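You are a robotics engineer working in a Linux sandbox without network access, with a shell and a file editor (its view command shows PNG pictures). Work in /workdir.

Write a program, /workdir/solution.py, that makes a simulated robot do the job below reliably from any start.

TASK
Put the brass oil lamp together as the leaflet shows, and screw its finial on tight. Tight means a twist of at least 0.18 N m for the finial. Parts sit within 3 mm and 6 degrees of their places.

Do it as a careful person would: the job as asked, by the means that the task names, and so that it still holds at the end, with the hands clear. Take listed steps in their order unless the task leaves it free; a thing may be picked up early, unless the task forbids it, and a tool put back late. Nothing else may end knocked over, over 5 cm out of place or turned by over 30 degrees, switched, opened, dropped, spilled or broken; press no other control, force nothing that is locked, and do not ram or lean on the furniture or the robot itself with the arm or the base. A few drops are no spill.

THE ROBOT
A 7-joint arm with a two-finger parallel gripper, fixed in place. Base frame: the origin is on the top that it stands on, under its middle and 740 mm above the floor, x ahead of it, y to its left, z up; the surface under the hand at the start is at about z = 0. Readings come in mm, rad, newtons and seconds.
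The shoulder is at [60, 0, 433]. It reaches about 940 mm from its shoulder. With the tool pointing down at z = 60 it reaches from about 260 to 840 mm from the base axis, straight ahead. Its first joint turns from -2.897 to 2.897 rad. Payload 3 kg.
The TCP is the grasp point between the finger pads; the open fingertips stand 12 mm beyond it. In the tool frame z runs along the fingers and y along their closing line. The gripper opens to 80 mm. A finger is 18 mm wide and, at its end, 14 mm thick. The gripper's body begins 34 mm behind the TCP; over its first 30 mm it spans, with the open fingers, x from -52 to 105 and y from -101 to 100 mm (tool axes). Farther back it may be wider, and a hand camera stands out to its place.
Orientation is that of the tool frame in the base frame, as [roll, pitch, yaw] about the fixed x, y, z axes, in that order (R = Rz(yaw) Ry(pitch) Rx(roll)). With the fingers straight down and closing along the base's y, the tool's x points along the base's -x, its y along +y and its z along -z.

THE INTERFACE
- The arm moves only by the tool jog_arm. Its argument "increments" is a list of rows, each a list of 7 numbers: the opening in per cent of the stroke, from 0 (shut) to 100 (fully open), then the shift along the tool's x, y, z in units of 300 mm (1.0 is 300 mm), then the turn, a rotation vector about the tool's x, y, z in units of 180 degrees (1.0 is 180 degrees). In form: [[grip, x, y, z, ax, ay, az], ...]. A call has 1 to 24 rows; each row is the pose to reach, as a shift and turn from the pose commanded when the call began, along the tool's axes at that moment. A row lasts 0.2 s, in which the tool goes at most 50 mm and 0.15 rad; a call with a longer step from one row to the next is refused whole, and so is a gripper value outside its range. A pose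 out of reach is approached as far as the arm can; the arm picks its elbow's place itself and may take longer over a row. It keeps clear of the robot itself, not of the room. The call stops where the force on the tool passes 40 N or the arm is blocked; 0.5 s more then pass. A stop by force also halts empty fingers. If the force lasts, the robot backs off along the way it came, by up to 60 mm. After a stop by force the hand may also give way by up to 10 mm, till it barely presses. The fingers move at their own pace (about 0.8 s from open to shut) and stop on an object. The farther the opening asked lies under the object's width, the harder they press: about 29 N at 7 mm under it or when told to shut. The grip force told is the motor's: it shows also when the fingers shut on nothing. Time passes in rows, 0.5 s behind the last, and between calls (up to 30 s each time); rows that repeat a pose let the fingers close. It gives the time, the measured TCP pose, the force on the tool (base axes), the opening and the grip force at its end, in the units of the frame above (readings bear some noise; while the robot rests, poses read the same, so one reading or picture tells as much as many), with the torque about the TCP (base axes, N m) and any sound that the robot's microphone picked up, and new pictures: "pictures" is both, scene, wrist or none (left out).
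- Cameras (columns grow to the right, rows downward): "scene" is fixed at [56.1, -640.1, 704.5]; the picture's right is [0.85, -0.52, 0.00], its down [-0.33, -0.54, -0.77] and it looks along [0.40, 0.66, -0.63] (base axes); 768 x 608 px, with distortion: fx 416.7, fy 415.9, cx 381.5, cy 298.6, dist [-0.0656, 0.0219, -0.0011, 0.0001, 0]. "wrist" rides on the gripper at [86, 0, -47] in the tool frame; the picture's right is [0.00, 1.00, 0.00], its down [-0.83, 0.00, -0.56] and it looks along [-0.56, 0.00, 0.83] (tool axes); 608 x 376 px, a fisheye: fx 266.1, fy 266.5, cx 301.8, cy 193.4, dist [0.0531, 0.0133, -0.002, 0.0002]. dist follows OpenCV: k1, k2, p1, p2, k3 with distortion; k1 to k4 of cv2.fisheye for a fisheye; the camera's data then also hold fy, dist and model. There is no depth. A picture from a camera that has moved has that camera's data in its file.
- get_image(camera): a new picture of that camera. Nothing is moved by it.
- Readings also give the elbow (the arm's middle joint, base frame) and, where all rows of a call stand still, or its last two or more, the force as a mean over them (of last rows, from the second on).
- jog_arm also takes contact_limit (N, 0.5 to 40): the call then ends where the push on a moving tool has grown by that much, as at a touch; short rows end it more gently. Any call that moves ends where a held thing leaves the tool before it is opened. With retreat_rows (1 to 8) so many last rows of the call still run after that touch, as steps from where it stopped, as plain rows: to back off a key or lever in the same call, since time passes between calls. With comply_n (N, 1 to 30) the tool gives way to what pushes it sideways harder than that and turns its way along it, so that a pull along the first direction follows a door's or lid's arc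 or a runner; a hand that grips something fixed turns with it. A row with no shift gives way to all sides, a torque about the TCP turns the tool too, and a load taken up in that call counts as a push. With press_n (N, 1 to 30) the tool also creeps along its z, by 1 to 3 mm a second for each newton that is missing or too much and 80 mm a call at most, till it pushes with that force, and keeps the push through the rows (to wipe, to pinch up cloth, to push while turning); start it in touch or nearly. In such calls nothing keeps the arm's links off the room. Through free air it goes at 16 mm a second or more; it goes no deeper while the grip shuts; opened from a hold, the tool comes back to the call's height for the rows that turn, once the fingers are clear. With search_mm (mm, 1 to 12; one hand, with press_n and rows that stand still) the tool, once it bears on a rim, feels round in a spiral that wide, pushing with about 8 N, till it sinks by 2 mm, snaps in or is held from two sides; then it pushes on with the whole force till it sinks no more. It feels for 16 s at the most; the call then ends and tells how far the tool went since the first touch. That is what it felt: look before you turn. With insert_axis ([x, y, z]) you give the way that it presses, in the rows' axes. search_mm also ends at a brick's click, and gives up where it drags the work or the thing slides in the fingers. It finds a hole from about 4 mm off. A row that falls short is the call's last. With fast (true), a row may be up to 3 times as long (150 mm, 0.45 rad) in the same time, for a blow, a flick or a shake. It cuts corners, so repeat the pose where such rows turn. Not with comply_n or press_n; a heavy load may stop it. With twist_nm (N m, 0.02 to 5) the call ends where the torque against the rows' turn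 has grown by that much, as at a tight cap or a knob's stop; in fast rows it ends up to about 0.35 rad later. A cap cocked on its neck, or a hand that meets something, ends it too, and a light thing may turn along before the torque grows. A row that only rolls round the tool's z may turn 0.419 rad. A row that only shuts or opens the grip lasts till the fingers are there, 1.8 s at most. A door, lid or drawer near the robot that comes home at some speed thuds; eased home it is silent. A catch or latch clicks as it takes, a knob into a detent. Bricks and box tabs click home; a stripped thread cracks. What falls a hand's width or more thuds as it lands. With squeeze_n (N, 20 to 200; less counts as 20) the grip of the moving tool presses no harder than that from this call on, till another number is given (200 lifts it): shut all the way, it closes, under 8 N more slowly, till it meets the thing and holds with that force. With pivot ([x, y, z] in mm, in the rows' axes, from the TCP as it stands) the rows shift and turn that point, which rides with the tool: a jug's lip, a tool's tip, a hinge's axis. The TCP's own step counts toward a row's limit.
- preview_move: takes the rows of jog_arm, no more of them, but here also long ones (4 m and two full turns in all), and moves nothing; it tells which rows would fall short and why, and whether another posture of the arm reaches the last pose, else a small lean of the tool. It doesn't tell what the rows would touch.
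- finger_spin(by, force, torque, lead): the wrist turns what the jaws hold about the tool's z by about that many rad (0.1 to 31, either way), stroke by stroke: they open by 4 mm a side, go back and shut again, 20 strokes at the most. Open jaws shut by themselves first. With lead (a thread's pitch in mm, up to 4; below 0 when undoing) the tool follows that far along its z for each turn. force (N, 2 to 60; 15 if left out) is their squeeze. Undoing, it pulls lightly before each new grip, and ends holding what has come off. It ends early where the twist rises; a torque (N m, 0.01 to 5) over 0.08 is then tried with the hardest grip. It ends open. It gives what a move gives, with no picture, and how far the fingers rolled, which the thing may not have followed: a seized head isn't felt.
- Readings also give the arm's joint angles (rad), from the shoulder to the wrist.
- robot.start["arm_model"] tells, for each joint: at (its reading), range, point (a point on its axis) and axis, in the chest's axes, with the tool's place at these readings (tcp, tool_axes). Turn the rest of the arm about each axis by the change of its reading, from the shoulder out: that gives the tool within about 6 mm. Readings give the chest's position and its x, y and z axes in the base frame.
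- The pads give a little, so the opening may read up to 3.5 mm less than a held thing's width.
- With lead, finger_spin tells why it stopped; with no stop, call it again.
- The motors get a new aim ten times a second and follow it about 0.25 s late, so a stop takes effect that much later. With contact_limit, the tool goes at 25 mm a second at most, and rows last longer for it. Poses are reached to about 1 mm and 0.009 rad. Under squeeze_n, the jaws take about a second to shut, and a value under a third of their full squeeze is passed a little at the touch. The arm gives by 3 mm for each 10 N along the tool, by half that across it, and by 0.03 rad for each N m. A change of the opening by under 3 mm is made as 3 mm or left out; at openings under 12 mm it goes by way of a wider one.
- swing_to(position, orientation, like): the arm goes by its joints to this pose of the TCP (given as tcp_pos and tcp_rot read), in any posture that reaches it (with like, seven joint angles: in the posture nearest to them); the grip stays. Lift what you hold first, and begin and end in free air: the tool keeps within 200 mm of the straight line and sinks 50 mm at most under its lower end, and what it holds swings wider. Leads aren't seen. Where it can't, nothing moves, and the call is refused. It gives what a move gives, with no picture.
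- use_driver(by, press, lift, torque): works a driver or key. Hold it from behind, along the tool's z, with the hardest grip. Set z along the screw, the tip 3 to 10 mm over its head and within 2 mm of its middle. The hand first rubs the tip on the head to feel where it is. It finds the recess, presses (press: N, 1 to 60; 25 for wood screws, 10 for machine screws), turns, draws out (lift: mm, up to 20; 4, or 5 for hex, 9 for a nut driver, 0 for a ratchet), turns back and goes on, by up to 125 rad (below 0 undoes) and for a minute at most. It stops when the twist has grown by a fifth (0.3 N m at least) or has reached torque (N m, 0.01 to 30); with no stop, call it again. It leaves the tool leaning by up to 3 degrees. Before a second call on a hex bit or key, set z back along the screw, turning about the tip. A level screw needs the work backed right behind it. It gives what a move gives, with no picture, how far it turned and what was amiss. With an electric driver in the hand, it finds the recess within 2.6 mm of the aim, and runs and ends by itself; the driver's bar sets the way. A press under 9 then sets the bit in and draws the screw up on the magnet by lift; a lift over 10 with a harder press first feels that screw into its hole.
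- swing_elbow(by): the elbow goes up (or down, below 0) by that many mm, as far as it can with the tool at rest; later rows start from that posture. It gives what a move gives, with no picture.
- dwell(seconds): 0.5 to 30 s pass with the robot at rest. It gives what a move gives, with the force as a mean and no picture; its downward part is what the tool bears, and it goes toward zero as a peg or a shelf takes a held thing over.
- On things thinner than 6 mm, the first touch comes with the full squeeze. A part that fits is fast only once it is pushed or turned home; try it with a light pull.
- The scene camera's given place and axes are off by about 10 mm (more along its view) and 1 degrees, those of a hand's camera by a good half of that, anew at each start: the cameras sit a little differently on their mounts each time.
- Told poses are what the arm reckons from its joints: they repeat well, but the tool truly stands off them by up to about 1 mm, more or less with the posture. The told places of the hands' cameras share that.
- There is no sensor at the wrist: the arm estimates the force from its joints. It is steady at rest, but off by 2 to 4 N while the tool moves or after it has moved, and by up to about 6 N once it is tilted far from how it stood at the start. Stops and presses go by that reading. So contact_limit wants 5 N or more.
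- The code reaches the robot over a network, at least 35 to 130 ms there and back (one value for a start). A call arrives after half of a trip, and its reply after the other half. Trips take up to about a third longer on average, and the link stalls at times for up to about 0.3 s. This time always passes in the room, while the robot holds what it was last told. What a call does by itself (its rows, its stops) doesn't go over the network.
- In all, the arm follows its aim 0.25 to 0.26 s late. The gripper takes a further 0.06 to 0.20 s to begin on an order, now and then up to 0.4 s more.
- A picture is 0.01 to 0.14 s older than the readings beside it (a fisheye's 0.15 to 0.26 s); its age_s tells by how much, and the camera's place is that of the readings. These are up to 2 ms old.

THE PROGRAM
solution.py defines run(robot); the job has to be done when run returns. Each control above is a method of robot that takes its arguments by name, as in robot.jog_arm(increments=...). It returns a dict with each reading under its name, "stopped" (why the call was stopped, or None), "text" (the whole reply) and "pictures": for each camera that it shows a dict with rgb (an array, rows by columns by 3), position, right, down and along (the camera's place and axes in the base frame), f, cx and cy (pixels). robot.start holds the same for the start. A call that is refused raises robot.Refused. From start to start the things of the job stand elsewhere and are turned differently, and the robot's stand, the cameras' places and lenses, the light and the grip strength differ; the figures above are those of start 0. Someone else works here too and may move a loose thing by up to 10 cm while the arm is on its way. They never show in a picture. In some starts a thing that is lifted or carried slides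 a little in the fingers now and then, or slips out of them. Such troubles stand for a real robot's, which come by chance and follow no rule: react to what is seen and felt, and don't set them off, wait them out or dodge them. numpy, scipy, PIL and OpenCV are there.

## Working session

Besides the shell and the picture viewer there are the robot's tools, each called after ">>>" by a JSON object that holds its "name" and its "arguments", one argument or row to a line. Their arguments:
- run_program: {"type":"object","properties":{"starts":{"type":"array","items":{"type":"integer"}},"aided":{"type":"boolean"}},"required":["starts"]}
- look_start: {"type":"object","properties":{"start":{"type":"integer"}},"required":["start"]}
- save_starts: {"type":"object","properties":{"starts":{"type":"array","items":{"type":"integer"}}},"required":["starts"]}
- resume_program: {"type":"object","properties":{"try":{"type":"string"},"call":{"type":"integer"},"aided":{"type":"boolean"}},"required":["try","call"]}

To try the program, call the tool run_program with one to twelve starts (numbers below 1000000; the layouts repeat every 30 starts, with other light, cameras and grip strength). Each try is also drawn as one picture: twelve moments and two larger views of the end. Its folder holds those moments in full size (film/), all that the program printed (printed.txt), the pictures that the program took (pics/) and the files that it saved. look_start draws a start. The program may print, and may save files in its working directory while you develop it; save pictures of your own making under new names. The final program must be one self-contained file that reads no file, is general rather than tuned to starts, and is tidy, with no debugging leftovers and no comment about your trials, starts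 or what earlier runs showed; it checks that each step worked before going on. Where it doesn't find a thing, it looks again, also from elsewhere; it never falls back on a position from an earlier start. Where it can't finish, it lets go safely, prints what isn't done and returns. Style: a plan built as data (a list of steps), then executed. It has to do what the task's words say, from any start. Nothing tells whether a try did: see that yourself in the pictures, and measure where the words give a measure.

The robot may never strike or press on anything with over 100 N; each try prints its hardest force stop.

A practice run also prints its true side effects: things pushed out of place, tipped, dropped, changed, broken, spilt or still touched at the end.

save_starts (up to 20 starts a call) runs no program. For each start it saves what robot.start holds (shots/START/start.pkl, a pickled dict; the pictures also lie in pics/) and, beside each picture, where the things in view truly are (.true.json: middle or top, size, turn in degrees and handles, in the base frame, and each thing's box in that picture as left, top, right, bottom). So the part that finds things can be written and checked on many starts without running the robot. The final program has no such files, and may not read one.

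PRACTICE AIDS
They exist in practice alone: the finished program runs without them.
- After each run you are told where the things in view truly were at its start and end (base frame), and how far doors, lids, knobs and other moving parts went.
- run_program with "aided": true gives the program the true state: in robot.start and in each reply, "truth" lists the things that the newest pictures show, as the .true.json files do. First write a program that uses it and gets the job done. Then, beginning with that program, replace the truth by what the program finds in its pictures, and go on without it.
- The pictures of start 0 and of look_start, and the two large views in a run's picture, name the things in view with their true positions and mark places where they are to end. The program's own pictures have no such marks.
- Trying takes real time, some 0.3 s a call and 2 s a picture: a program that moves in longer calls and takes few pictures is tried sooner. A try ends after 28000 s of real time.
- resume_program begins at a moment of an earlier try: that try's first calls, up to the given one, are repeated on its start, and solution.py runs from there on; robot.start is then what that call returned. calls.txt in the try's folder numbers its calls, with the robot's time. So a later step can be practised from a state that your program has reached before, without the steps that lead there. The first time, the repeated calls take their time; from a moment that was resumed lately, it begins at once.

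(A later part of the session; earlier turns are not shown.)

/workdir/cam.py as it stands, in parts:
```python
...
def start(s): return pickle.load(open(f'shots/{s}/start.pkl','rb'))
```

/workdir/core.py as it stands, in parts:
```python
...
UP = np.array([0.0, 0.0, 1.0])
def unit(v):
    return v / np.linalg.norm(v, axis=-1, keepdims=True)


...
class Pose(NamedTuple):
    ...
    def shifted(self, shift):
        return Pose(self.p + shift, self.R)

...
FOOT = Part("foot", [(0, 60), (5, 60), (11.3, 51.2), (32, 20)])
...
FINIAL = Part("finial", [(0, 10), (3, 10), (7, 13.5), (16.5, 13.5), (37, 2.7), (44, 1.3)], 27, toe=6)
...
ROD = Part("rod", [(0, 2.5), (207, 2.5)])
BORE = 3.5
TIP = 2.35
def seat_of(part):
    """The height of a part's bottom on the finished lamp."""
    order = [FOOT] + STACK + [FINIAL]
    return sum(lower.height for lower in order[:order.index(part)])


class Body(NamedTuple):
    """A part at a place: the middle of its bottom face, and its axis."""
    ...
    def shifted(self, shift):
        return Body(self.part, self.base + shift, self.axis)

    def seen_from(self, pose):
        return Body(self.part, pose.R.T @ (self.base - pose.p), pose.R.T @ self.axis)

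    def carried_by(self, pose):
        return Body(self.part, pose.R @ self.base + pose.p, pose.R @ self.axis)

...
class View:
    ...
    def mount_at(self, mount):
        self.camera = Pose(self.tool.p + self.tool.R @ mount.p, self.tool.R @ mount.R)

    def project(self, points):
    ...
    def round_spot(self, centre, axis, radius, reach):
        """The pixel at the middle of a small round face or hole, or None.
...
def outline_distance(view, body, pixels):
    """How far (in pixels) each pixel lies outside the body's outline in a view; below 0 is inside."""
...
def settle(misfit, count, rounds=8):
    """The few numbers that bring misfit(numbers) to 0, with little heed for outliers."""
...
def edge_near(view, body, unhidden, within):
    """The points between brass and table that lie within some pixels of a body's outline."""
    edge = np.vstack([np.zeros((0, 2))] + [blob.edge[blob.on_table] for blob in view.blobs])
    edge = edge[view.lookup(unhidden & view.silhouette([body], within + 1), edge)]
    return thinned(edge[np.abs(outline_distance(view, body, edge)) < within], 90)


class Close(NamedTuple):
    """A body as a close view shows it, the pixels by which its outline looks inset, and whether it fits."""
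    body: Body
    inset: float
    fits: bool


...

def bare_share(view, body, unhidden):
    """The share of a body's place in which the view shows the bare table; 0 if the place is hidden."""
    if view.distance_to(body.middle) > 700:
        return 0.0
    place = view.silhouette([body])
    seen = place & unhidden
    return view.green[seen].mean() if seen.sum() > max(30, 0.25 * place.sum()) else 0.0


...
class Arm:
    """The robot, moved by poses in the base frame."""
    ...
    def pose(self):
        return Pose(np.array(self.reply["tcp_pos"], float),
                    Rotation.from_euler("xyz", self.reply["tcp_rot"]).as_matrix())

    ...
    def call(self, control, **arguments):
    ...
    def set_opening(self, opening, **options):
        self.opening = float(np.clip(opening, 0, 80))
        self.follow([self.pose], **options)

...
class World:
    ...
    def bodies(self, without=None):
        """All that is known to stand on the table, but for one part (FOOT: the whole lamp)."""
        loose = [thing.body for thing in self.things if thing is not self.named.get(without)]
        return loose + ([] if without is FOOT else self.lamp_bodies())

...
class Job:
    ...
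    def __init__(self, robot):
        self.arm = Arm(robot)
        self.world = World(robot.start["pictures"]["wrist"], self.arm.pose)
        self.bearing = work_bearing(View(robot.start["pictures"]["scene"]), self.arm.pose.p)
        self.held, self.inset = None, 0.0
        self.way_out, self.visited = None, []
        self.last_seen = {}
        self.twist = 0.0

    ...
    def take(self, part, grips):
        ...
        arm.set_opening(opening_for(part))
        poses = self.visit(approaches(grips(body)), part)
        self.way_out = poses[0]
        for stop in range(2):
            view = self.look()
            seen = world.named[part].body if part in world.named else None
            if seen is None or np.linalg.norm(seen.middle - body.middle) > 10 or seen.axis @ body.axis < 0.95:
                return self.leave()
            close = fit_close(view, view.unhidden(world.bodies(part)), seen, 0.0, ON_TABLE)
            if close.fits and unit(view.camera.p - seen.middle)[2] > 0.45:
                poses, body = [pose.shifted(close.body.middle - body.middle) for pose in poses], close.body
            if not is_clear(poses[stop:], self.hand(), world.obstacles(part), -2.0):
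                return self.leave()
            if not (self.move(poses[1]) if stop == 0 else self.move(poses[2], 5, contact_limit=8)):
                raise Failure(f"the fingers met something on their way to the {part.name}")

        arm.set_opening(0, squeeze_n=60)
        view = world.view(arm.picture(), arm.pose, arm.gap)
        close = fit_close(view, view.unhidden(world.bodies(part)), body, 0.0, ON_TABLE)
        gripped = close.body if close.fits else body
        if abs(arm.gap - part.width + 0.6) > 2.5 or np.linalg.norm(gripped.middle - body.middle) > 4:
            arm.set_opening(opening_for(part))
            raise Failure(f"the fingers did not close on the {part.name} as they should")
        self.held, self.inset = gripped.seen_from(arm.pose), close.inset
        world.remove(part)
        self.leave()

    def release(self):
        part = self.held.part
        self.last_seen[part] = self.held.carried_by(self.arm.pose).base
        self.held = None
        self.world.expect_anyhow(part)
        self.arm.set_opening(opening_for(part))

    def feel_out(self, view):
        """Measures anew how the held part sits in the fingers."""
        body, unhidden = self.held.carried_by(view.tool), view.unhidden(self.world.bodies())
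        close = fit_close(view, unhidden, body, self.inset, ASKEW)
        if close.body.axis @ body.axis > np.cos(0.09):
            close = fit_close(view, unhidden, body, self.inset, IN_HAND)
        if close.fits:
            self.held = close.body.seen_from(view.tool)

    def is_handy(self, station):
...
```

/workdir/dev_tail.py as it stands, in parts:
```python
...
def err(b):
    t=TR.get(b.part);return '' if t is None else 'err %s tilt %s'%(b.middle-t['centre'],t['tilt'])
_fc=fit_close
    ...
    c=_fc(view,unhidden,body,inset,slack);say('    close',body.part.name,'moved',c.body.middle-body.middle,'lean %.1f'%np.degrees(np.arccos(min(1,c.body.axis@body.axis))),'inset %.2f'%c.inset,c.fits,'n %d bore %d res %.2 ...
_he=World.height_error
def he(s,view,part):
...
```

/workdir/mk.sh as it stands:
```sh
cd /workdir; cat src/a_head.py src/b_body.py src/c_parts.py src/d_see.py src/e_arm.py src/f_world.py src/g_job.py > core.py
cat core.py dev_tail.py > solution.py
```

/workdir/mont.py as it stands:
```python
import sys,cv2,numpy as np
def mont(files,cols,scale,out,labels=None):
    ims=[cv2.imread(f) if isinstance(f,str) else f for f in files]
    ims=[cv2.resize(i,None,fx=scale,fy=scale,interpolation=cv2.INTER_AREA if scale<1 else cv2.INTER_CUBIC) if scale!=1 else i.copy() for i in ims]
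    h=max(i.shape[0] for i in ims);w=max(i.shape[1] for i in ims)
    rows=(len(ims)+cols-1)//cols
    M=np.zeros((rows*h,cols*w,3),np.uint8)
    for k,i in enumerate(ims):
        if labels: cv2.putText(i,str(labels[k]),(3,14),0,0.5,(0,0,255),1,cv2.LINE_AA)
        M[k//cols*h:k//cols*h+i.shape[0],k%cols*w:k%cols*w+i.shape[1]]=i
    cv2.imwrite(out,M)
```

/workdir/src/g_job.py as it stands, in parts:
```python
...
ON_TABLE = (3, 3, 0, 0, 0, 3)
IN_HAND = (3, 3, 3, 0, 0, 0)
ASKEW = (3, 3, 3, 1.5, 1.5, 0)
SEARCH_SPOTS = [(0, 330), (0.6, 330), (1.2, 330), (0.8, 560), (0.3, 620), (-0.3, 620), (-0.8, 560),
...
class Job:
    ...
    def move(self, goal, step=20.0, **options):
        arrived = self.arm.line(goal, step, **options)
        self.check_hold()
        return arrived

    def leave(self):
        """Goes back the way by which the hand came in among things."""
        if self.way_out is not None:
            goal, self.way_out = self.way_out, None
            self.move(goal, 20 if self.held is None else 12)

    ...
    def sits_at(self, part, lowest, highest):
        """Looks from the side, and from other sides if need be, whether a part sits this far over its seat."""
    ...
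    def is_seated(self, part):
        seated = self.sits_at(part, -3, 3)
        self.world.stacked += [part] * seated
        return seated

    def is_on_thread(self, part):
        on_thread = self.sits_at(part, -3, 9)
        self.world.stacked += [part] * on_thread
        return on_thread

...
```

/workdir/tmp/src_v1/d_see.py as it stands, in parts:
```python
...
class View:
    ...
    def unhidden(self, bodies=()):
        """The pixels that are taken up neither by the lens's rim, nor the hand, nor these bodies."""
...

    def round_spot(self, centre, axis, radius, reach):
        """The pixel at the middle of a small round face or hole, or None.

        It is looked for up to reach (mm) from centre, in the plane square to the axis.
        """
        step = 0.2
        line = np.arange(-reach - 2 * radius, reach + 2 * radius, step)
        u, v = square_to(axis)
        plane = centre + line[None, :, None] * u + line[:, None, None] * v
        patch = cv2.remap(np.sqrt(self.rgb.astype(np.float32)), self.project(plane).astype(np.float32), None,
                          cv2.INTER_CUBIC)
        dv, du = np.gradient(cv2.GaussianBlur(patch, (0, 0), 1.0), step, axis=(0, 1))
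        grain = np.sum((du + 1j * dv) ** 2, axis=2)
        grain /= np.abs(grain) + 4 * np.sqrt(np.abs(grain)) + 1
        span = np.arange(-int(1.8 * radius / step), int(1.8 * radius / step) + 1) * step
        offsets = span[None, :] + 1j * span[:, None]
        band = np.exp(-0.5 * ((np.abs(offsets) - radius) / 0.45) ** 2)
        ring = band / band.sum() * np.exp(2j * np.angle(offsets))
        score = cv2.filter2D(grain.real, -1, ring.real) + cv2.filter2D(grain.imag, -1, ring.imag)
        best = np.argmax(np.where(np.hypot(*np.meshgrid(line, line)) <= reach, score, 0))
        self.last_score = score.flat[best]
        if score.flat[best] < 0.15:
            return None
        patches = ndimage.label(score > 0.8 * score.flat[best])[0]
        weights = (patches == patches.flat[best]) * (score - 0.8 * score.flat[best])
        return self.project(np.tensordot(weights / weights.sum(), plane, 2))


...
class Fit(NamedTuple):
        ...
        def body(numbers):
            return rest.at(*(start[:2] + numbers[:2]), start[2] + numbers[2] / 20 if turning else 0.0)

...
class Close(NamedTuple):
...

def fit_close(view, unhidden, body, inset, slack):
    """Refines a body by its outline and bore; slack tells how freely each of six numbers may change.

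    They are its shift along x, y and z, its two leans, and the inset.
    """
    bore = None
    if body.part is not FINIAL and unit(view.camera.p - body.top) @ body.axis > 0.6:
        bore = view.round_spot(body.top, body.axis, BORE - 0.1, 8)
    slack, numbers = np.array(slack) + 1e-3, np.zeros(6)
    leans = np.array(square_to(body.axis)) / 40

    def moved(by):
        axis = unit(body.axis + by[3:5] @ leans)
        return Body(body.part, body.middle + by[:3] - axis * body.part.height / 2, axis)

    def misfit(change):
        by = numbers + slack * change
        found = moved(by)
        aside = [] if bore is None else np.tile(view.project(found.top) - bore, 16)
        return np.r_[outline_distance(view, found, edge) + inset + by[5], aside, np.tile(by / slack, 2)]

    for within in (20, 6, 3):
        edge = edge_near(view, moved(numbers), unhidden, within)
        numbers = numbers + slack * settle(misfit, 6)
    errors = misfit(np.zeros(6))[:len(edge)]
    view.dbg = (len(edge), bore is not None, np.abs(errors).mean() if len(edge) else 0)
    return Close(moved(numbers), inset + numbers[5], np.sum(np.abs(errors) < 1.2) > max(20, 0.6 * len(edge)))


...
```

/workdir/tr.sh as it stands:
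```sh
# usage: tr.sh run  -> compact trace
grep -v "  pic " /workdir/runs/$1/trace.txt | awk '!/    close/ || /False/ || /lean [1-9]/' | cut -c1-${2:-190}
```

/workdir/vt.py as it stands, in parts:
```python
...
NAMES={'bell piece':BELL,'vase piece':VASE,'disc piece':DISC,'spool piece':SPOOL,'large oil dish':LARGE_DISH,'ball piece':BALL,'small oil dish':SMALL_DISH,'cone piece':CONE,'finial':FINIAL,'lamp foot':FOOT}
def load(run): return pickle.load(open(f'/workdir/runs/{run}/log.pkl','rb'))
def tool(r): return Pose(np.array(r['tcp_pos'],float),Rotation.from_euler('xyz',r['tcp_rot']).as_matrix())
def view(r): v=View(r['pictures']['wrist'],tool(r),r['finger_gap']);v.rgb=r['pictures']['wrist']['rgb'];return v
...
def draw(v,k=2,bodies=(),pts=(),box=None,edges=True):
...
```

```bash
cd /workdir && sh tr.sh 023_start14 | grep -v "close\|height"
```

```text
  12.0 calibrate [-0.4  4.7  0.6] spread 0.11 tips 0 things 10 named 10
  28.8 calibrate [0.5 7.1 5.8] spread 0.23 tips 3 things 10 named 10
  28.8 search ['vase', 'spool', 'finial', 'large dish', 'cone', 'small dish', 'ball', 'disc', 'bell']
  55.1 take bell threading_grips True q [ 0.3  0.5 -0.   2.5 -0.   0.9 -0. ] tilt 0.72 gap 38.9 N 39.1
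  60.1 sight lamp [665.1 275.3   0. ] [0.1 0.3] q [ 1.   0.9 -0.5  1.3 -0.3  1.3 -1. ]
  67.3 enter [  0.2   0.1 200.3]
  82.7 sits_at bell True real 86 q [-0.1  0.7  0.4  2.1  0.1  0.1 -1. ]
  86.2   X visit OutOfReach no pose for it is in reach and clear
  86.2   X take OutOfReach no pose for it is in reach and clear
 103.0 take vase moving_grips True q [ 0.6  0.9 -0.3  1.7 -0.1  0.9 -1. ] tilt 0.40 gap 35.2 N 39.0
 112.2   ! jog_arm thread>fetch>stand_up>put_down>move tcp [527.4 227.6  16.2] gap 35.2 F [4.5, -1.1, -1.4] stopped in row 10: the force on the tool changed by as much as was asked; the comm
 115.8 put_down [('finial', array([553.8,  95.7,  13.5]), array([ 0.5, -0.9,  0. ])), ('vase', array([527.5, 229.1,  15. ]), array([0., 0., 1.]))]
 136.8 take vase threading_grips True q [ 1.5  0.8 -0.7  2.1 -0.3  0.6 -0.9] tilt 0.72 gap 35.2 N 38.7
 140.1 sight lamp [665.  275.5   0. ] [0.  0.5] q [ 1.   0.9 -0.5  1.3 -0.3  1.3 -1. ]
 146.9 enter [  0.1  -0.5 200. ]
 162.2 sits_at vase True real 160 q [-0.1  0.7  0.4  2.2  0.1  0.1 -1. ]
 180.8 take disc threading_grips True q [-0.8  0.5 -0.   2.5  0.   0.9 -0. ] tilt 0.72 gap 45.3 N 38.6
 189.8 sight lamp [665.2 275.4   0. ] [0.2 0.4] q [ 1.   0.9 -0.5  1.3 -0.3  1.3 -1. ]
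 197.1 enter [ -0.1   0.1 200.3]
 212.0 sits_at disc True real 218 q [-0.1  0.6  0.4  2.2  0.2  0.1 -1. ]
 229.7 take spool threading_grips True q [-0.1  1.1  0.3  1.2  0.2  1.4  0.5] tilt 0.72 gap 23.1 N 38.9
 233.9 sight lamp [664.7 275.9   0. ] [-0.3  0.9] q [-0.1  0.9  0.5  1.4  0.3  1.3  1. ]
 240.7 enter [ -0.   -0.4 200.1]
 255.7 sits_at spool True real 264 q [ 1.   0.6 -0.4  2.2 -0.2  0.2  1.2]
 274.7 take large dish threading_grips True q [ 0.5  0.7 -0.3  1.9 -0.2  1.1 -0.4] tilt 0.72 gap 21.6 N 39.3
 280.2 sight lamp [665.3 275.5   0. ] [0.3 0.5] q [ 0.9  0.9 -0.4  1.3 -0.1  1.3 -1. ]
 287.7 enter [  0.4  -0.3 200.1]
 289.1   ! jog_arm thread>move tcp [665.5 275.8 217.6] gap 21.6 F [0.8, -2.1, -4.3] stopped in row 4: the force on the tool changed by as much as was asked; the commanded pose now lies on th
 303.1 sits_at large dish True real 303 q [-0.1  0.5  0.4  2.2  0.2  0.2 -1. ]
 322.9 take ball threading_grips True q [ 1.8  0.7 -0.7  2.4 -0.3  0.6 -0.8] tilt 0.72 gap 28.8 N 39.1
 326.6 sight lamp [665.1 275.4   0. ] [0.1 0.4] q [ 1.   0.9 -0.5  1.3 -0.3  1.3 -1. ]
 333.1 enter [  0.1   0.3 200.5]
 346.0 sits_at ball True real 337 q [-0.1  0.4  0.4  2.2  0.2  0.3 -1. ]
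 364.5 take small dish threading_grips True q [ 1.   0.6 -0.4  2.2 -0.2  1.  -0.5] tilt 0.72 gap 21.1 N 39.5
 369.7 sight lamp [665.2 275.3   0. ] [0.2 0.3] q [ 0.8  0.9 -0.4  1.2 -0.2  1.4 -0.9]
 376.3 enter [ -0.4  -0.4 200.6]
 386.8 sits_at small dish True real 368 q [ 0.1  0.3  0.3  2.3  0.2  0.2 -0.5]
 403.6 take cone threading_grips True q [ 0.2  0.6 -0.3  2.3 -0.1  1.  -0.3] tilt 0.72 gap 28.8 N 39.2
 408.4 sight lamp [665.3 275.4   0. ] [0.3 0.4] q [ 0.9  1.  -0.4  1.1 -0.3  1.5 -0.9]
 415.0 enter [  0.1  -0.2 200.1]
 424.4 sits_at cone True real 403 q [ 0.1  0.3  0.3  2.3  0.2  0.2 -0.5]
 441.0 take finial moving_grips True q [-0.5  0.7  0.5  2.1  0.2  0.8 -2.3] tilt -0.52 gap 26.6 N 39.2
 456.1 put_down []
 459.2 search ['finial']
 474.2 take finial threading_grips True q [ 0.4  0.4  0.   2.5 -0.   0.3 -0. ] tilt -0.00 gap 26.4 N 39.0
 479.8 sight lamp [665.1 275.6   0. ] [0.1 0.6] q [ 0.4  0.8  0.   1.3 -0.   1.  -0.1]
 490.0   ! jog_arm start_thread>enter tcp [665.9 275.9 222.1] gap 26.2 F [0.1, -1.3, 0.1] stopped in row 3: it sank and bears again, or is held from two sides; the commanded pose is now the 
 490.0 enter [  1.7   0.4 201.3]
 518.0   ! finger_spin start_thread tcp [665.1 275.6 221.7] gap 41.4 F [0.2, -0.2, -1.9]   6.004
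 523.7 sits_at finial True real 499 q [ 0.5  0.2 -0.1  2.4 -0.1  0.2  0.1]
 582.8   ! finger_spin screw_tight tcp [665.3 275.2 215.4] gap 41.6 F [1.7, -0.8, -1.5]   13.998
 644.8   ! finger_spin screw_tight tcp [665.4 275.7 213.3] gap 41.4 F [2.6, 0.5, 0.3]   13.998
 672.3   ! finger_spin screw_tight tcp [665.3 275.3 213.3] gap 41.6 F [3.4, -1.0, 2.1] the twist at the wrist rose to the torque asked for  3.403
 678.9   wrench 0.13
 684.4   wrench 0.18
 689.8   wrench 0.16
 695.4   wrench 0.23
 701.2   wrench 0.21
 707.2   wrench 0.25
 712.5 sits_at finial True real 760 q [ 0.5  0.2 -0.1  2.4 -0.1  0.2  0.1]
```

```bash
cd /workdir && tail -45 runs/023_start12/calls.txt | cut -c1-160 | tr '\n' ';'; ls runs/023_start12/film; cat runs/023_start12/printed.txt
```

```text
254 525.6 s jog_arm;255 529.8 s swing_to;256 530.6 s jog_arm;257 532.1 s jog_arm;258 534.2 s swing_to;259 534.3 s preview_move;260 535.7 s jog_arm;261 537.7 s jog_arm;262 589.6 s finger_spin;263 590.6 s jog_arm;264 642.2 s finger_spin;265 643.3 s jog_arm;266 678.5 s finger_spin;267 679.5 s jog_arm;268 680.7 s jog_arm;269 682.7 s jog_arm;270 683.9 s jog_arm;271 685.1 s jog_arm;272 686.5 s jog_arm;273 688.5 s jog_arm;274 689.7 s jog_arm;275 690.9 s jog_arm;276 692.3 s jog_arm;277 694.3 s jog_arm;278 695.7 s jog_arm;279 696.9 s jog_arm;280 698.3 s jog_arm;281 700.3 s jog_arm;282 701.9 s jog_arm;283 703.1 s jog_arm;284 704.5 s jog_arm;285 706.5 s jog_arm;286 708.6 s jog_arm;287 709.9 s jog_arm;288 711.3 s jog_arm;289 713.3 s jog_arm;290 715.3 s jog_arm;291 716.5 s jog_arm;292 724.0 s jog_arm;293 726.8 s jog_arm;294 727.8 s jog_arm;295 730.0 s jog_arm;296 732.0 s jog_arm;297 734.5 s jog_arm;298 737.1 s jog_arm;00_0s.png
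01_37s.png
02_59s.png
03_100s.png
04_129s.png
05_161s.png
06_200s.png
07_253s.png
08_318s.png
09_438s.png
10_590s.png
11_737s.png
screw the finial tight: no pose for it is in reach and clear
screw the finial tight: no pose for it is in reach and clear
screw the finial tight: no pose for it is in reach and clear
screw the finial tight: no pose for it is in reach and clear
screw the finial tight: no pose for it is in reach and clear
Stopped, as it did not work in 6 attempts. Not done: screw the finial tight
```

View /workdir/runs/023_start12/film.png

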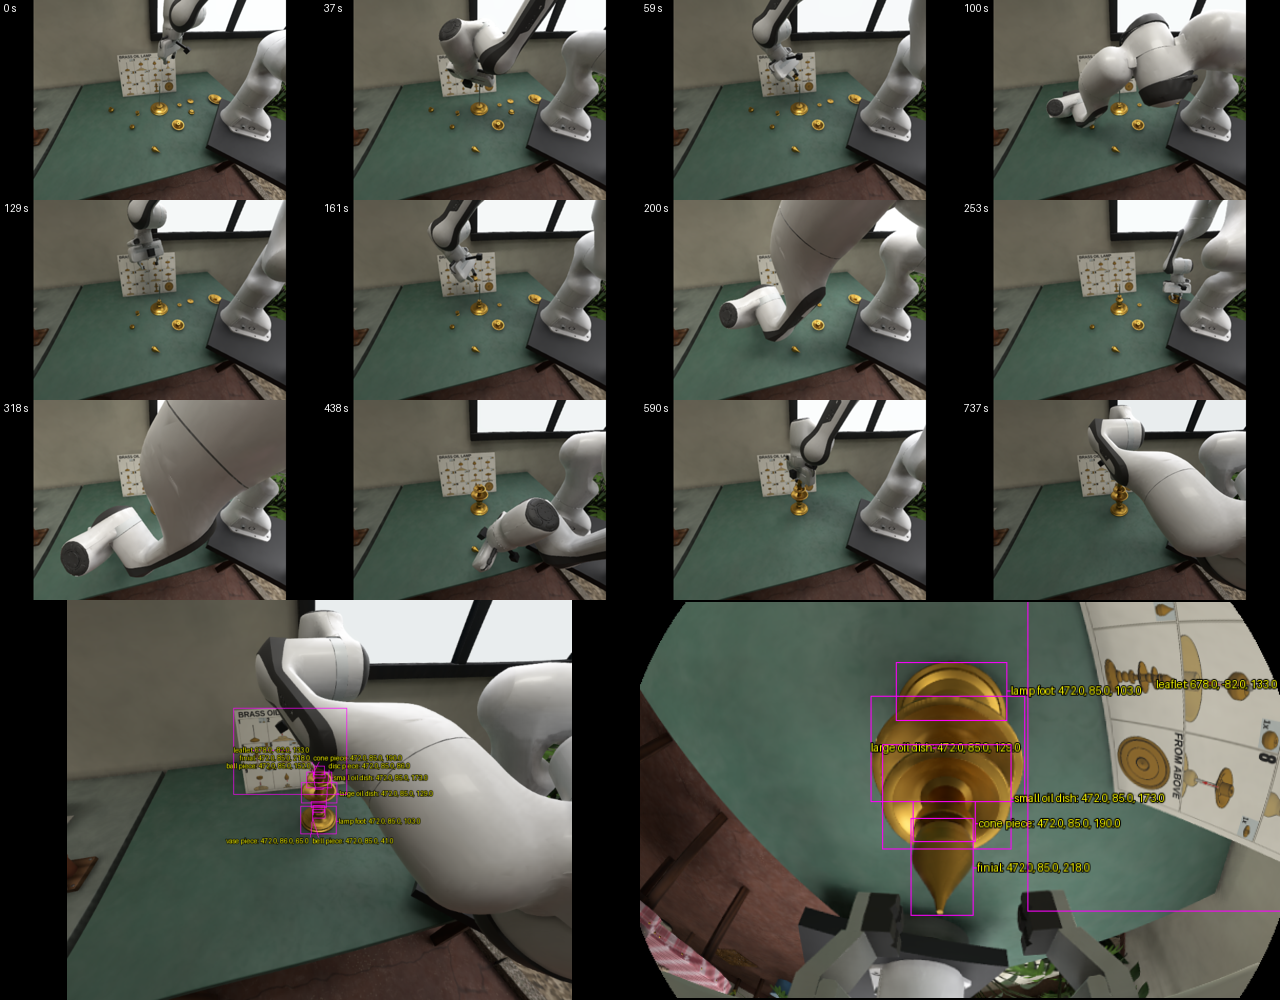

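```bash
cd /workdir && grep "height" runs/023_start14/trace.txt | cut -c1-100; grep -n "large dish" -B1 runs/023_start12/trace.txt | cut -c1-170 | sed -n 3,40p; cat tmp/held.py | head -40
```

```text
  82.7     height bell 0.5 [  0.5 464.5 547. ] [665.0, 275.0, 41.0]
 162.2     height vase -0.5 [  -0.5 1098.5 1276. ] [665.0, 275.0, 65.0]
 212.0     height disc 2.5 [   2.5  856.  1102. ] [665.0, 275.0, 86.0]
 255.7     height spool -0.5 [ -0.5 554.5 664. ] [665.0, 276.0, 104.0]
 303.1     height large dish 2.0 [   2. 4870. 5595.] [665.0, 275.0, 129.0]
 346.0     height ball 0.5 [  0.5 362.  461. ] [665.0, 275.0, 152.0]
 386.8     height small dish 1.0 [   1.  2197.5 2537. ] [665.0, 275.0, 173.0]
 424.4     height cone -1.0 [ -1.  354.5 464. ] [665.0, 275.0, 190.0]
 523.7     height finial 5.5 [   5.5 1071.  1203. ] [665.0, 275.0, 223.0]
 712.5     height finial -1.5 [ -1.5 840.5 908. ] [665.0, 275.0, 218.0]
--
73- 247.6   pic 26 thread>fetch>take tcp [ 208.4 -289.7  115.3] gap 33.8
74: 247.6     close large dish moved [-0.1  0.1  0. ] lean 0.0 inset -0.38 True n 78 bore 1 res 0.21 err [-0.3 -0.3  0. ] tilt 0
75- 250.5   pic 27 thread>fetch>take tcp [ 182.2 -247.3   55.8] gap 33.8
76: 250.5     close large dish moved [-0.1  0.6 -0. ] lean 0.0 inset 0.20 True n 76 bore 1 res 0.25 err [-0.2  0.1 -0. ] tilt 0
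77- 255.2   pic 28 thread>fetch>take tcp [ 167.9 -223.9   25.6] gap 21.9
78: 255.2     close large dish moved [-0.5 -0.1  0. ] lean 0.0 inset 0.50 True n 78 bore 1 res 0.19 err [0.2 0.1 0. ] tilt 0
79: 258.1 take large dish threading_grips True q [-1.   0.5 -0.1  2.4  0.   1.  -0.1] tilt 0.72 gap 21.9 N 24.0
80- 265.7   pic 29 thread>enter>sight tcp [531.6  89.6 260.6] gap 21.9
81: 265.7     close large dish moved [-3.5  2.  -0.5] lean 14.0 inset 0.50 True n 70 bore 1 res 0.44 err [-3.4  2.  -0.3] tilt 17
82- 269.2   pic 30 thread>enter>sight tcp [510.1 123.3 268.9] gap 21.9
83: 269.2     close large dish moved [4.1 0.8 0.1] lean 14.5 inset 0.50 True n 88 bore 1 res 0.20 err [-0.1  0.2 -0.9] tilt 17
84- 273.3   pic 31 thread>enter>sight tcp [526.7  50.4 261. ] gap 21.9
85: 273.3     close large dish moved [ 0.3 -0.1  0.5] lean 0.4 inset 0.50 True n 79 bore 0 res 0.15 err [-0.6 -0.3 -0.2] tilt 18
86: 273.3     close large dish moved [ 0.3 -0.   0.6] lean 0.0 inset 0.50 True n 79 bore 0 res 0.16 err [-0.6 -0.2 -0.1] tilt 18
--
89- 296.0   pic 32 is_seated>sits_at tcp [521.8  -2.9 187.3] gap 80.0
90: 296.0     height large dish 2.0 [   2. 4780. 5250.] [476.0, 79.0, 129.0]
91: 296.0 sits_at large dish True real 297 q [-0.5  0.3  0.4  2.4  0.2  0.7 -2.4]
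import sys;sys.path[:0]=['/workdir','/workdir/tmp']
from vt import *
import time
np.set_printoptions(suppress=True,linewidth=200)
M=pickle.load(open('/workdir/tmp/mount13.pkl','rb'))
L=load('012_start13')[:83]+load('014_start13')[16:24]
P={p.name:p for p in NAMES.values()};ims=[]
for i,(t,r) in enumerate(L):
    k,_,n=t.partition(' ')
    if k not in('pre','at','shut','lift','sight','near','in'): continue
    p=P[n];v=View(r['pictures']['wrist'],tool(r),r['finger_gap']);v.mount_at(M)
    T={NAMES[t['name']]:np.array(t['centre']) for t in r['truth'] if t['name'] in NAMES};c=T[p]
    if k=='pre': b=p.rests[0].at(c[0]+1,c[1]-1);inset=0
    else: b=held.carried_by(v.tool) if k not in('at','shut') else b
    t0=time.time();b,inset=fit_held(v,b,inset,k not in('pre','at','shut'));held=b.seen_from(v.tool)
    s=''
    if k=='sight':
        px=v.round_spot(T[FOOT]*[1,1,0]+207*UP,UP,2.35,6);s='tip %.2f'%v.last_score+('' if px is None else str((v.on_level(px,207)-T[FOOT])[:2].round(2)))
    print('%-16s'%t,'err',(b.middle-c).round(1),'base in tool',held.base.round(2),'lean %.1f'%np.degrees(np.arccos(min(1,b.axis[2]))),'inset %.2f'%inset,'n %d bore %d res %.2f'%v.dbg,s)
```

```bash
cd /workdir && cat >> vt.py <<'E'
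PARTS={p.name:p for p in NAMES.values()}
def state(entry):
    tag,r,d=entry;v=view(r);v.mount_at(Pose(*d['mount']))
    held=None if d['held'] is None else Body(PARTS[d['held'][0]],d['held'][1],d['held'][2])
    lamp=[] if d['lamp'] is None else [Body(ROD,d['lamp'])]+[Body(p,d['lamp']+seat_of(p)*UP) for p in [FOOT]+[PARTS[n] for n in d['stacked']]]
    T={NAMES[t['name']]:t for t in r.get('truth') or [] if t['name'] in NAMES}
    return v,held,lamp,T
E
python - <<'E'
import sys;sys.path.insert(0,'/workdir')
from vt import *
L=load('023_start12');ims=[]
for i in (29,30,31):
    v,held,lamp,T=state(L[i]);b=held.carried_by(v.tool)
    bore=v.round_spot(b.top,b.axis,BORE-0.1,8);print(v.last_score)
    ims.append(draw(v,2,[b],[bore],box=(120,50,480,376)))
cv2.imwrite('tmp/a.png',np.hstack(ims))
E
```

```text
0.16300327
0.36075422
0.1301014
```

View /workdir/tmp/a.png

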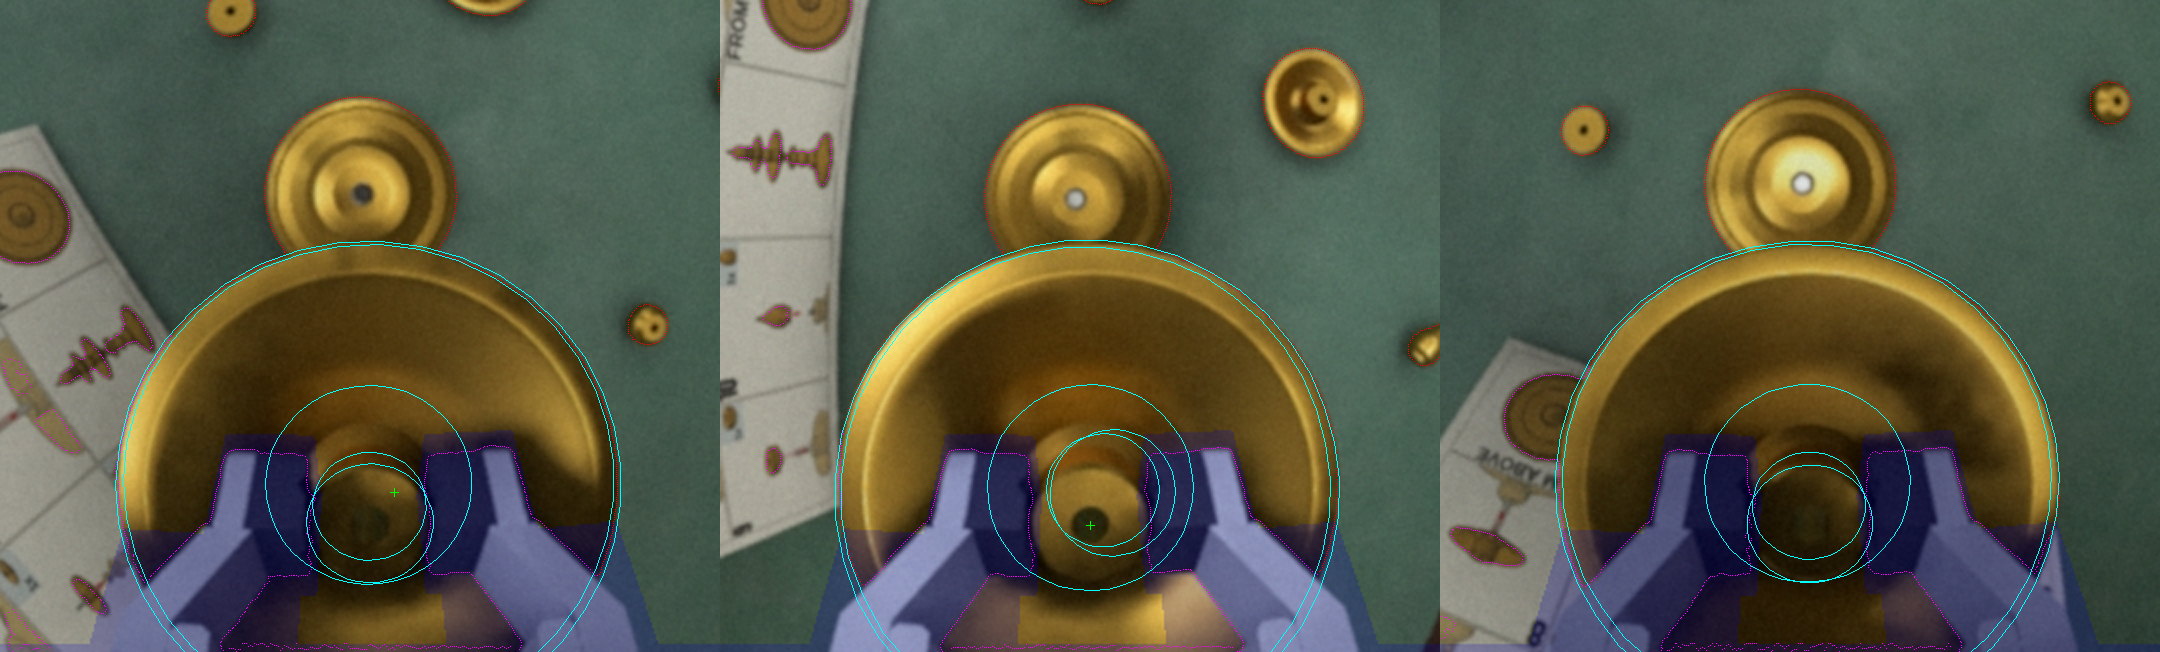

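```bash
cd /workdir && cat > tmp/bores.py <<'E'
import sys;sys.path.insert(0,'/workdir')
from vt import *
np.set_printoptions(suppress=True,precision=1,linewidth=200)
for run in sys.argv[1:]:
    L=load(run);out=[];tips=[];tab=[]
    for i,e in enumerate(L):
        v,held,lamp,T=state(e)
        if e[0].endswith('sight'):
            b=held.carried_by(v.tool)
            if b.part is not FINIAL:
                px=v.round_spot(b.top,b.axis,BORE-0.1,8);out.append('%s %.2f %s'%(b.part.name,v.last_score,'' if px is None else '%.1f'%np.linalg.norm(px-v.project(b.top))))
            px=v.round_spot(lamp[0].top,UP,TIP,7);tips.append(v.last_score)
    print(run,'; '.join(out));print('  tips',np.array(tips)*100)
E
OMP_NUM_THREADS=1 python tmp/bores.py 020_start13 023_start12 023_start14
```

```text
020_start13 bell 0.49 2.1; vase 0.58 1.5; disc 0.55 1.7; spool 0.61 0.4; large dish 0.60 0.4; ball 0.58 1.1; small dish 0.58 0.3; cone 0.57 0.2
  tips [48.2 55.2 53.3 56.2 52.1 53.  44.5 57.6 62.3 54.1 33.  30.6 33.6 33.8]
023_start12 bell 0.23 3.1; vase 0.54 1.9; disc 0.35 2.7; spool 0.56 0.6; large dish 0.16 20.1; large dish 0.36 20.3; large dish 0.13 ; ball 0.53 1.3; small dish 0.41 0.3; cone 0.46 0.3
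  tips [42.3 48.2 39.5 50.2 44.  41.  43.9 47.6 18.1 45.4 28.8]
023_start14 bell 0.60 3.1; vase 0.60 2.4; disc 0.55 3.1; spool 0.45 0.6; large dish 0.45 0.3; ball 0.59 1.4; small dish 0.59 0.4; cone 0.54 2.7
  tips [54.6 53.3 54.6 51.3 55.6 54.3 50.8 52.5 44.6]
```

```bash
cd /workdir && python - <<'E'
p='/workdir/src/d_see.py';s=open(p).read()
s=s.replace('''    def round_spot(self, centre, axis, radius, reach):
        """The pixel at the middle of a small round face or hole, or None.

        It is looked for up to reach (mm) from centre, in the plane square to the axis.
''','''    def round_spot(self, centre, axis, radius, reach, least=0.15):
        """The pixel at the middle of a small round face or hole, or None if none scores at least this well.

        It is looked for up to reach (mm) from centre, in the plane square to the axis.
''').replace("if score.flat[best] < 0.15:","if score.flat[best] < least:")
old=s[s.index('def fit_close'):s.index('    def misfit(change)')]
new='''def fit_close(view, unhidden, body, inset, slack):
    """Refines a body by its outline and bore; slack tells how freely each of six numbers may change.

    They are its shifts across and along the fingers' closing line and up, its leans about the
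    first two of these, and the inset.
    """
    bore = None
    if body.part is not FINIAL and unit(view.camera.p - body.top) @ body.axis > 0.6:
        bore = view.round_spot(body.top, body.axis, BORE - 0.1, 8, 0.22)
    slack, numbers = np.array(slack) + 1e-3, np.zeros(6)
    closing = view.tool.R[:, 1]
    ways = np.array([np.cross(closing, UP), closing, UP])

    def moved(by):
        axis = unit(body.axis + np.cross(by[3:5] @ ways[:2], body.axis) / 40)
        return Body(body.part, body.middle + by[:3] @ ways - axis * body.part.height / 2, axis)

'''
s=s.replace(old,new);open(p,'w').write(s)
p='/workdir/src/g_job.py';s=open(p).read()
s=s.replace("IN_HAND = (3, 3, 3, 0, 0, 0)\nASKEW = (3, 3, 3, 1.5, 1.5, 0)","IN_HAND = (3, 1, 3, 0, 0, 0)\nASKEW = (3, 1, 3, 0.5, 1.5, 0)")
s=s.replace('''            self.move(goal, 20 if self.held is None else 12)''','''            self.move(Pose(goal.p, self.arm.pose.R), 20 if self.held is None else 12)''')
s=s.replace("self.sits_at(part, -3, 3)","self.sits_at(part, -5, 5)").replace("self.sits_at(part, -3, 9)","self.sits_at(part, -5, 11)")
open(p,'w').write(s)
E
sh mk.sh; cat > tmp/inset.py <<'E'
import sys;sys.path.insert(0,'/workdir')
from vt import *
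np.set_printoptions(suppress=True,precision=1,linewidth=200)
E={}
for run in sys.argv[1:]:
    L=load(run)
    for i,e in enumerate(L):
        if not(e[0].endswith('sight') and L[i-1][0].endswith('take')): continue
        v,held,lamp,T=state(e);b=held.carried_by(v.tool);v1=state(L[i-1])[0];v2=state(L[i-2])[0];b1=held.carried_by(v1.tool)
        i1=fit_close(v1,v1.unhidden(lamp),b1,0,ON_TABLE).inset;i2=fit_close(v2,v2.unhidden(lamp),b1,0,ON_TABLE).inset
        c=np.array(T[b.part]['centre']);row=[]
        def add(k,m): d=m-c;x=np.cross(v.tool.R[:,1],UP);d=np.array([d@x,d@v.tool.R[:,1],d[2]]);E.setdefault(k,[]).append(d);row.append('%s %s'%(k,d))
        add('none',b.middle)
        for k,ins in (('shut',i1),('stop',i2),('zero',0)):
            add(k,fit_close(v,v.unhidden(lamp),b,ins,IN_HAND).body.middle)
        a=fit_close(v,v.unhidden(lamp),b,i2,ASKEW).body;add('askew',a.middle)
        print(run[-2:],'%-10s'%b.part.name,'%.2f %.2f'%(i1,i2),*row,'lean %.1f'%np.degrees(np.arccos(min(1,a.axis@b.axis))))
for k,d in E.items(): print(k,np.mean(d,0).round(2).tolist(),np.std(d,0).round(2).tolist())
E
OMP_NUM_THREADS=1 python tmp/inset.py 020_start13 023_start12 023_start14
```

```text
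13 bell       -0.66 -0.21 none [ 0.4  0.6 -0.6] shut [-0.1  0.6 -0.6] stop [-0.4  0.6  0.5] zero [-0.5  0.6  1. ] askew [-0.2  0.6 -0.4] lean 2.2
13 vase       -0.10 0.16 none [0.2 0.6 0.1] shut [-0.3  0.6  0.7] stop [-0.4  0.6  1.4] zero [-0.3  0.6  1. ] askew [-0.2  0.6  0.8] lean 1.3
13 disc       -0.84 -0.35 none [ 0.5 -0.3  0.6] shut [ 0.4 -0.4  0.2] stop [ 0.  -0.4  1.3] zero [-0.2 -0.4  2.1] askew [ 0.1 -0.4  0.6] lean 2.7
13 spool      -0.23 -0.47 none [0.5 0.1 0.3] shut [ 0.7  0.  -0.8] stop [ 1.   0.1 -1.5] zero [ 0.5  0.  -0. ] askew [ 0.9  0.  -1.2] lean 0.5
13 large dish 0.95 0.55 none [-0.3  0.2  0.3] shut [-0.2  0.1  0.5] stop [-0.   0.1  0.1] zero [ 0.3  0.1 -0.4] askew [ 0.   0.1 -0. ] lean 0.2
13 ball       0.21 0.49 none [-0.5  0.6  0.2] shut [-1.6  0.6  2.9] stop [-1.9  0.6  3.8] zero [-1.4  0.6  2.2] askew [-0.8  0.6  1. ] lean 2.1
13 small dish 0.32 0.11 none [-0.6  0.3  0.3] shut [-0.7  0.2 -0.2] stop [-0.5  0.2 -0.5] zero [-0.5  0.2 -0.7] askew [-0.5  0.2 -0.4] lean 0.5
13 cone       -0.12 0.13 none [-0.5 -0.1 -0.4] shut [ 0.1 -0.1 -2.5] stop [-0.1 -0.1 -1.8] zero [-0.  -0.1 -2.1] askew [-0.3 -0.1 -1.4] lean 0.8
13 finial     0.36 0.67 none [ 0.  -0.1 -0.7] shut [-0.4 -0.1 -0.3] stop [-1.1 -0.2  0.2] zero [ 0.5 -0.1 -0.9] askew [-1.5 -0.2  0.3] lean 1.1
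12 bell       -1.25 -0.33 none [ 0.6  0.6 -0.4] shut [ 0.4  0.6 -1.7] stop [-0.1  0.5  0.3] zero [-0.3  0.5  0.9] askew [-0.1  0.6 -0.5] lean 2.7
12 vase       -0.14 0.42 none [ 0.6 -0.2 -0. ] shut [ 0.5 -0.2 -0.8] stop [ 0.1 -0.2  0.2] zero [ 0.4 -0.2 -0.6] askew [ 0.1 -0.3  0.8] lean 1.7
12 disc       -1.52 -0.80 none [1.3 0.4 0.6] shut [ 1.1  0.3 -0.6] stop [0.6 0.3 0.7] zero [0.1 0.3 2.1] askew [ 0.8  0.3 -0. ] lean 2.5
12 spool      -0.63 -0.39 none [-0.1  0.4  0. ] shut [ 0.3  0.4 -1.7] stop [ 0.1  0.4 -1.1] zero [-0.2  0.4 -0.1] askew [ 0.1  0.4 -1. ] lean 0.3
12 large dish 0.49 0.20 none [ 0.1 -0.   0.2] shut [ 0.3 -0.3 -0.4] stop [ 0.5 -0.3 -0.6] zero [ 0.6 -0.3 -0.8] askew [ 0.5 -0.3 -0.6] lean 0.2
12 ball       -0.14 0.73 none [ 0.2 -0.1 -0.2] shut [-0.3 -0.1  0.5] stop [-1.1 -0.2  2.8] zero [-0.5 -0.1  0.9] askew [ 0.  -0.1  0.3] lean 2.5
12 small dish 0.22 -0.09 none [-0.6 -0.3 -0.1] shut [-0.4 -0.5 -0.4] stop [-0.2 -0.5 -0.8] zero [-0.3 -0.5 -0.7] askew [-0.3 -0.5 -0.7] lean 1.1
12 cone       0.63 -0.06 none [-0.3  0.3  0.1] shut [-0.6  0.2  0.6] stop [-0.1  0.2 -1. ] zero [-0.1  0.2 -0.9] askew [-0.1  0.2 -1. ] lean 0.2
12 finial     0.09 0.73 none [0.4 0.5 0.2] shut [0.2 0.4 0.4] stop [-1.   0.4  1.2] zero [0.4 0.4 0.3] askew [-1.2  0.4  1.3] lean 0.6
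14 bell       -0.96 -0.52 none [ 1.2 -0.1  0.9] shut [ 1.1 -0.2  0.1] stop [ 0.8 -0.1  1. ] zero [ 0.5 -0.1  2. ] askew [ 0.7 -0.2  0.6] lean 2.5
14 vase       -0.30 0.02 none [ 1.2 -0.3 -0. ] shut [ 1.  -0.3 -0.5] stop [ 0.7 -0.2  0. ] zero [ 0.7 -0.2 -0. ] askew [ 0.5 -0.2  0.8] lean 1.9
14 disc       -0.99 -0.67 none [ 1.6 -0.2  0.4] shut [ 1.2 -0.2 -0. ] stop [ 1.  -0.2  0.5] zero [ 0.6 -0.1  1.7] askew [ 1.  -0.2  0.1] lean 4.1
14 spool      -0.06 -1.04 none [-0.3  0.1 -0.4] shut [-0.2  0.  -0.9] stop [ 0.8 -0.1 -3. ] zero [-0.2  0.  -0.7] askew [ 0.6 -0.1 -2.6] lean 0.5
14 large dish 0.26 -0.03 none [ 0.1 -0.6  0.2] shut [ 0.3 -0.5 -0.6] stop [ 0.5 -0.5 -0.8] zero [ 0.4 -0.5 -0.8] askew [ 0.6 -0.5 -1.2] lean 1.6
14 ball       -0.09 0.47 none [ 1.2 -0.6  0.4] shut [ 0.7 -0.6  1.1] stop [ 0.2 -0.5  2.3] zero [ 0.6 -0.6  1.3] askew [ 0.6 -0.6  1.6] lean 2.3
14 small dish 0.18 -0.09 none [ 0.4 -0.1  0.9] shut [ 0.5 -0.   0.8] stop [ 0.6 -0.   0.5] zero [ 0.6 -0.   0.6] askew [ 0.6 -0.   0.2] lean 1.6
14 cone       0.56 -0.29 none [0.7 0.1 2.9] shut [0.3 0.2 0.9] stop [ 1.1  0.  -1.3] zero [ 0.9  0.1 -0.6] askew [ 1.  0. -1.] lean 1.3
14 finial     -0.68 0.40 none [0.4 0.8 2.2] shut [ 1.2  0.5 -0.4] stop [-0.9  0.7  0.7] zero [-0.   0.6  0.3] askew [-1.4  0.7  1. ] lean 0.9
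none [0.31, 0.09, 0.29] [0.61, 0.37, 0.76]
shut [0.21, 0.04, -0.13] [0.65, 0.36, 1.02]
stop [0.01, 0.03, 0.19] [0.74, 0.36, 1.44]
zero [0.09, 0.04, 0.26] [0.51, 0.35, 1.12]
askew [0.06, 0.03, -0.11] [0.67, 0.37, 0.97]
```

```bash
cd /workdir && python - <<'E'
p='/workdir/src/d_see.py';s=open(p).read()
old=s[s.index('class Close('):s.index('def bare_share')]
new='''def fit_close(view, unhidden, body, slack):
    """A body, refined by its outline and bore in a close view; None if the view does not bear it out.

    slack tells how freely six numbers may change: its shifts across and along the fingers' closing line
    and up, its leans about the first two of these, and the pixels by which its outline looks inset.
    """
    bore = None
    if body.part is not FINIAL and unit(view.camera.p - body.top) @ body.axis > 0.6:
        bore = view.round_spot(body.top, body.axis, BORE - 0.1, 8, 0.22)
    slack, numbers = np.array(slack) + 1e-3, np.zeros(6)
    closing = view.tool.R[:, 1]
    ways = np.array([np.cross(closing, UP), closing, UP])

    def moved(by):
        axis = unit(body.axis + np.cross(by[3:5] @ ways[:2], body.axis) / 40)
        return Body(body.part, body.middle + by[:3] @ ways - axis * body.part.height / 2, axis)

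    def misfit(change):
        by = numbers + slack * change
        found = moved(by)
        aside = [] if bore is None else np.tile(view.project(found.top) - bore, 16)
        return np.r_[outline_distance(view, found, edge) + by[5], aside, np.tile(by / slack, 2)]

    for within in (20, 6, 3):
        edge = edge_near(view, moved(numbers), unhidden, within)
        numbers = numbers + slack * settle(misfit, 6)
    errors = misfit(np.zeros(6))[:len(edge)]
    view.dbg = (len(edge), bore is not None, np.abs(errors).mean() if len(edge) else 0)
    return moved(numbers) if np.sum(np.abs(errors) < 1.2) > max(20, 0.6 * len(edge)) else None


'''
s=s.replace(old,new);open(p,'w').write(s)
p='/workdir/src/g_job.py';s=open(p).read()
s=s.replace("        self.held, self.inset = None, 0.0\n","        self.held = None\n")
s=s.replace('''seen, 0.0, ON_TABLE)
            if close.fits and unit(view.camera.p - seen.middle)[2] > 0.45:
                poses, body = [pose.shifted(close.body.middle - body.middle) for pose in poses], close.body''','''seen, ON_TABLE)
            if close is not None and unit(view.camera.p - seen.middle)[2] > 0.45:
                poses, body = [pose.shifted(close.middle - body.middle) for pose in poses], close''')
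s=s.replace('''        close = fit_close(view, view.unhidden(world.bodies(part)), body, 0.0, ON_TABLE)
        gripped = close.body if close.fits else body
''','''        gripped = fit_close(view, view.unhidden(world.bodies(part)), body, ON_TABLE) or body
''').replace("self.held, self.inset = gripped.seen_from(arm.pose), close.inset","self.held = gripped.seen_from(arm.pose)")
s=s.replace('''        close = fit_close(view, unhidden, body, self.inset, ASKEW)
        if close.body.axis @ body.axis > np.cos(0.09):
            close = fit_close(view, unhidden, body, self.inset, IN_HAND)
        if close.fits:
            self.held = close.body.seen_from(view.tool)
''','''        found = fit_close(view, unhidden, body, ASKEW)
        if found is None or found.axis @ body.axis > np.cos(0.09):
            found = fit_close(view, unhidden, body, IN_HAND) or body
        self.held = found.seen_from(view.tool)
''')
open(p,'w').write(s)
p='/workdir/dev_tail.py';s=open(p).read()
old=s[s.index('def fit_close('):s.index('_he=World')]
s=s.replace(old,'''def fit_close(view,unhidden,body,slack):
    c=_fc(view,unhidden,body,slack)
    if c is None: say('    close',body.part.name,False,'n %d bore %d res %.2f'%view.dbg)
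    else: say('    close',body.part.name,'moved',c.middle-body.middle,'lean %.0f'%np.degrees(np.arccos(min(1,c.axis@body.axis))),'n %d bore %d res %.2f'%view.dbg,err(c))
    return c
''');open(p,'w').write(s)
E
sh mk.sh
cat > tmp/exp_c.py <<'E'


_run2=run
def run(robot):
    if robot.start['time']<1: return _run2(robot)
    global say
    say=lambda *a:None
    Arm.call=_call
    arm=Arm(robot);arm.opening=43;home=arm.pose
    def yaw():
        r=arm.call('get_image',camera='scene') if 0 else arm.call('jog_arm',increments=[[arm.opening/0.8,0,0,0,0,0,0]],pictures='wrist')
        T={t['name']:t for t in r['truth']};return 'finial %s foot %s %s'%(T['finial']['yaw'],T.get('lamp foot',{}).get('yaw'),T['finial']['centre'])
    def rd(n):
        o=[]
        for _ in range(n): r=arm.call('jog_arm',increments=[[arm.opening/0.8,0,0,0,0,0,0]],pictures='none');o.append(r['moment'][2])
        return '%s %.3f'%(o,np.mean(o))
    def roll(a,n=1):
        r=arm.call('jog_arm',increments=[[arm.opening/0.8,0,0,0,0,0,a*k/n/np.pi] for k in range(1,n+1)],pictures='none');return 'M %.2f rot %.3f %s'%(r['moment'][2],r['tcp_rot'][2],r.get('heard') or '')
    print('open',rd(6),yaw(),arm.joints,flush=True)
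    arm.set_opening(0,squeeze_n=200);print('shut',rd(3),arm.reply['finger_force'],arm.reply['tcp_rot'])
    for k in range(10): print(k,roll(0.02),yaw(),arm.reply['moment'][2],arm.reply['tcp_rot'][2],flush=True)
    print('hold',rd(5))
    arm.set_opening(43);print('open',rd(5),arm.reply['tcp_rot'],roll(-0.6,6),rd(3))
    for n in (24,12,4,12):
        arm.set_opening(0,squeeze_n=200);print('stroke',n,roll(0.6,n),rd(3));arm.set_opening(43);print('   open',rd(3),arm.reply['tcp_rot'][2],yaw(),roll(-0.6,6),flush=True)
    arm.set_opening(0,squeeze_n=200);print('shut',rd(3))
    for k in range(8): print('back',k,roll(-0.02),yaw(),arm.reply['moment'][2],arm.reply['tcp_rot'][2],flush=True)
    arm.set_opening(43);print('open',rd(5));arm.set_opening(0,squeeze_n=200)
    print('again',roll(0.5,10),yaw())
    arm.set_opening(43);arm.set_opening(0,squeeze_n=200)
    for k in range(12):
        r=arm.call('jog_arm',increments=[[0,0,0,0.8/300,0,0,0]]*3,pictures='none');print('down',r['tcp_pos'][2],r['contact_force'],r.get('mean force'))
        if r['tcp_pos'][2]<211: break
    arm.set_opening(43);print(arm.reply['contact_force'])
E
cat core.py dev_tail.py tmp/exp_c.py > solution.py
```

```text
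(no output)
```

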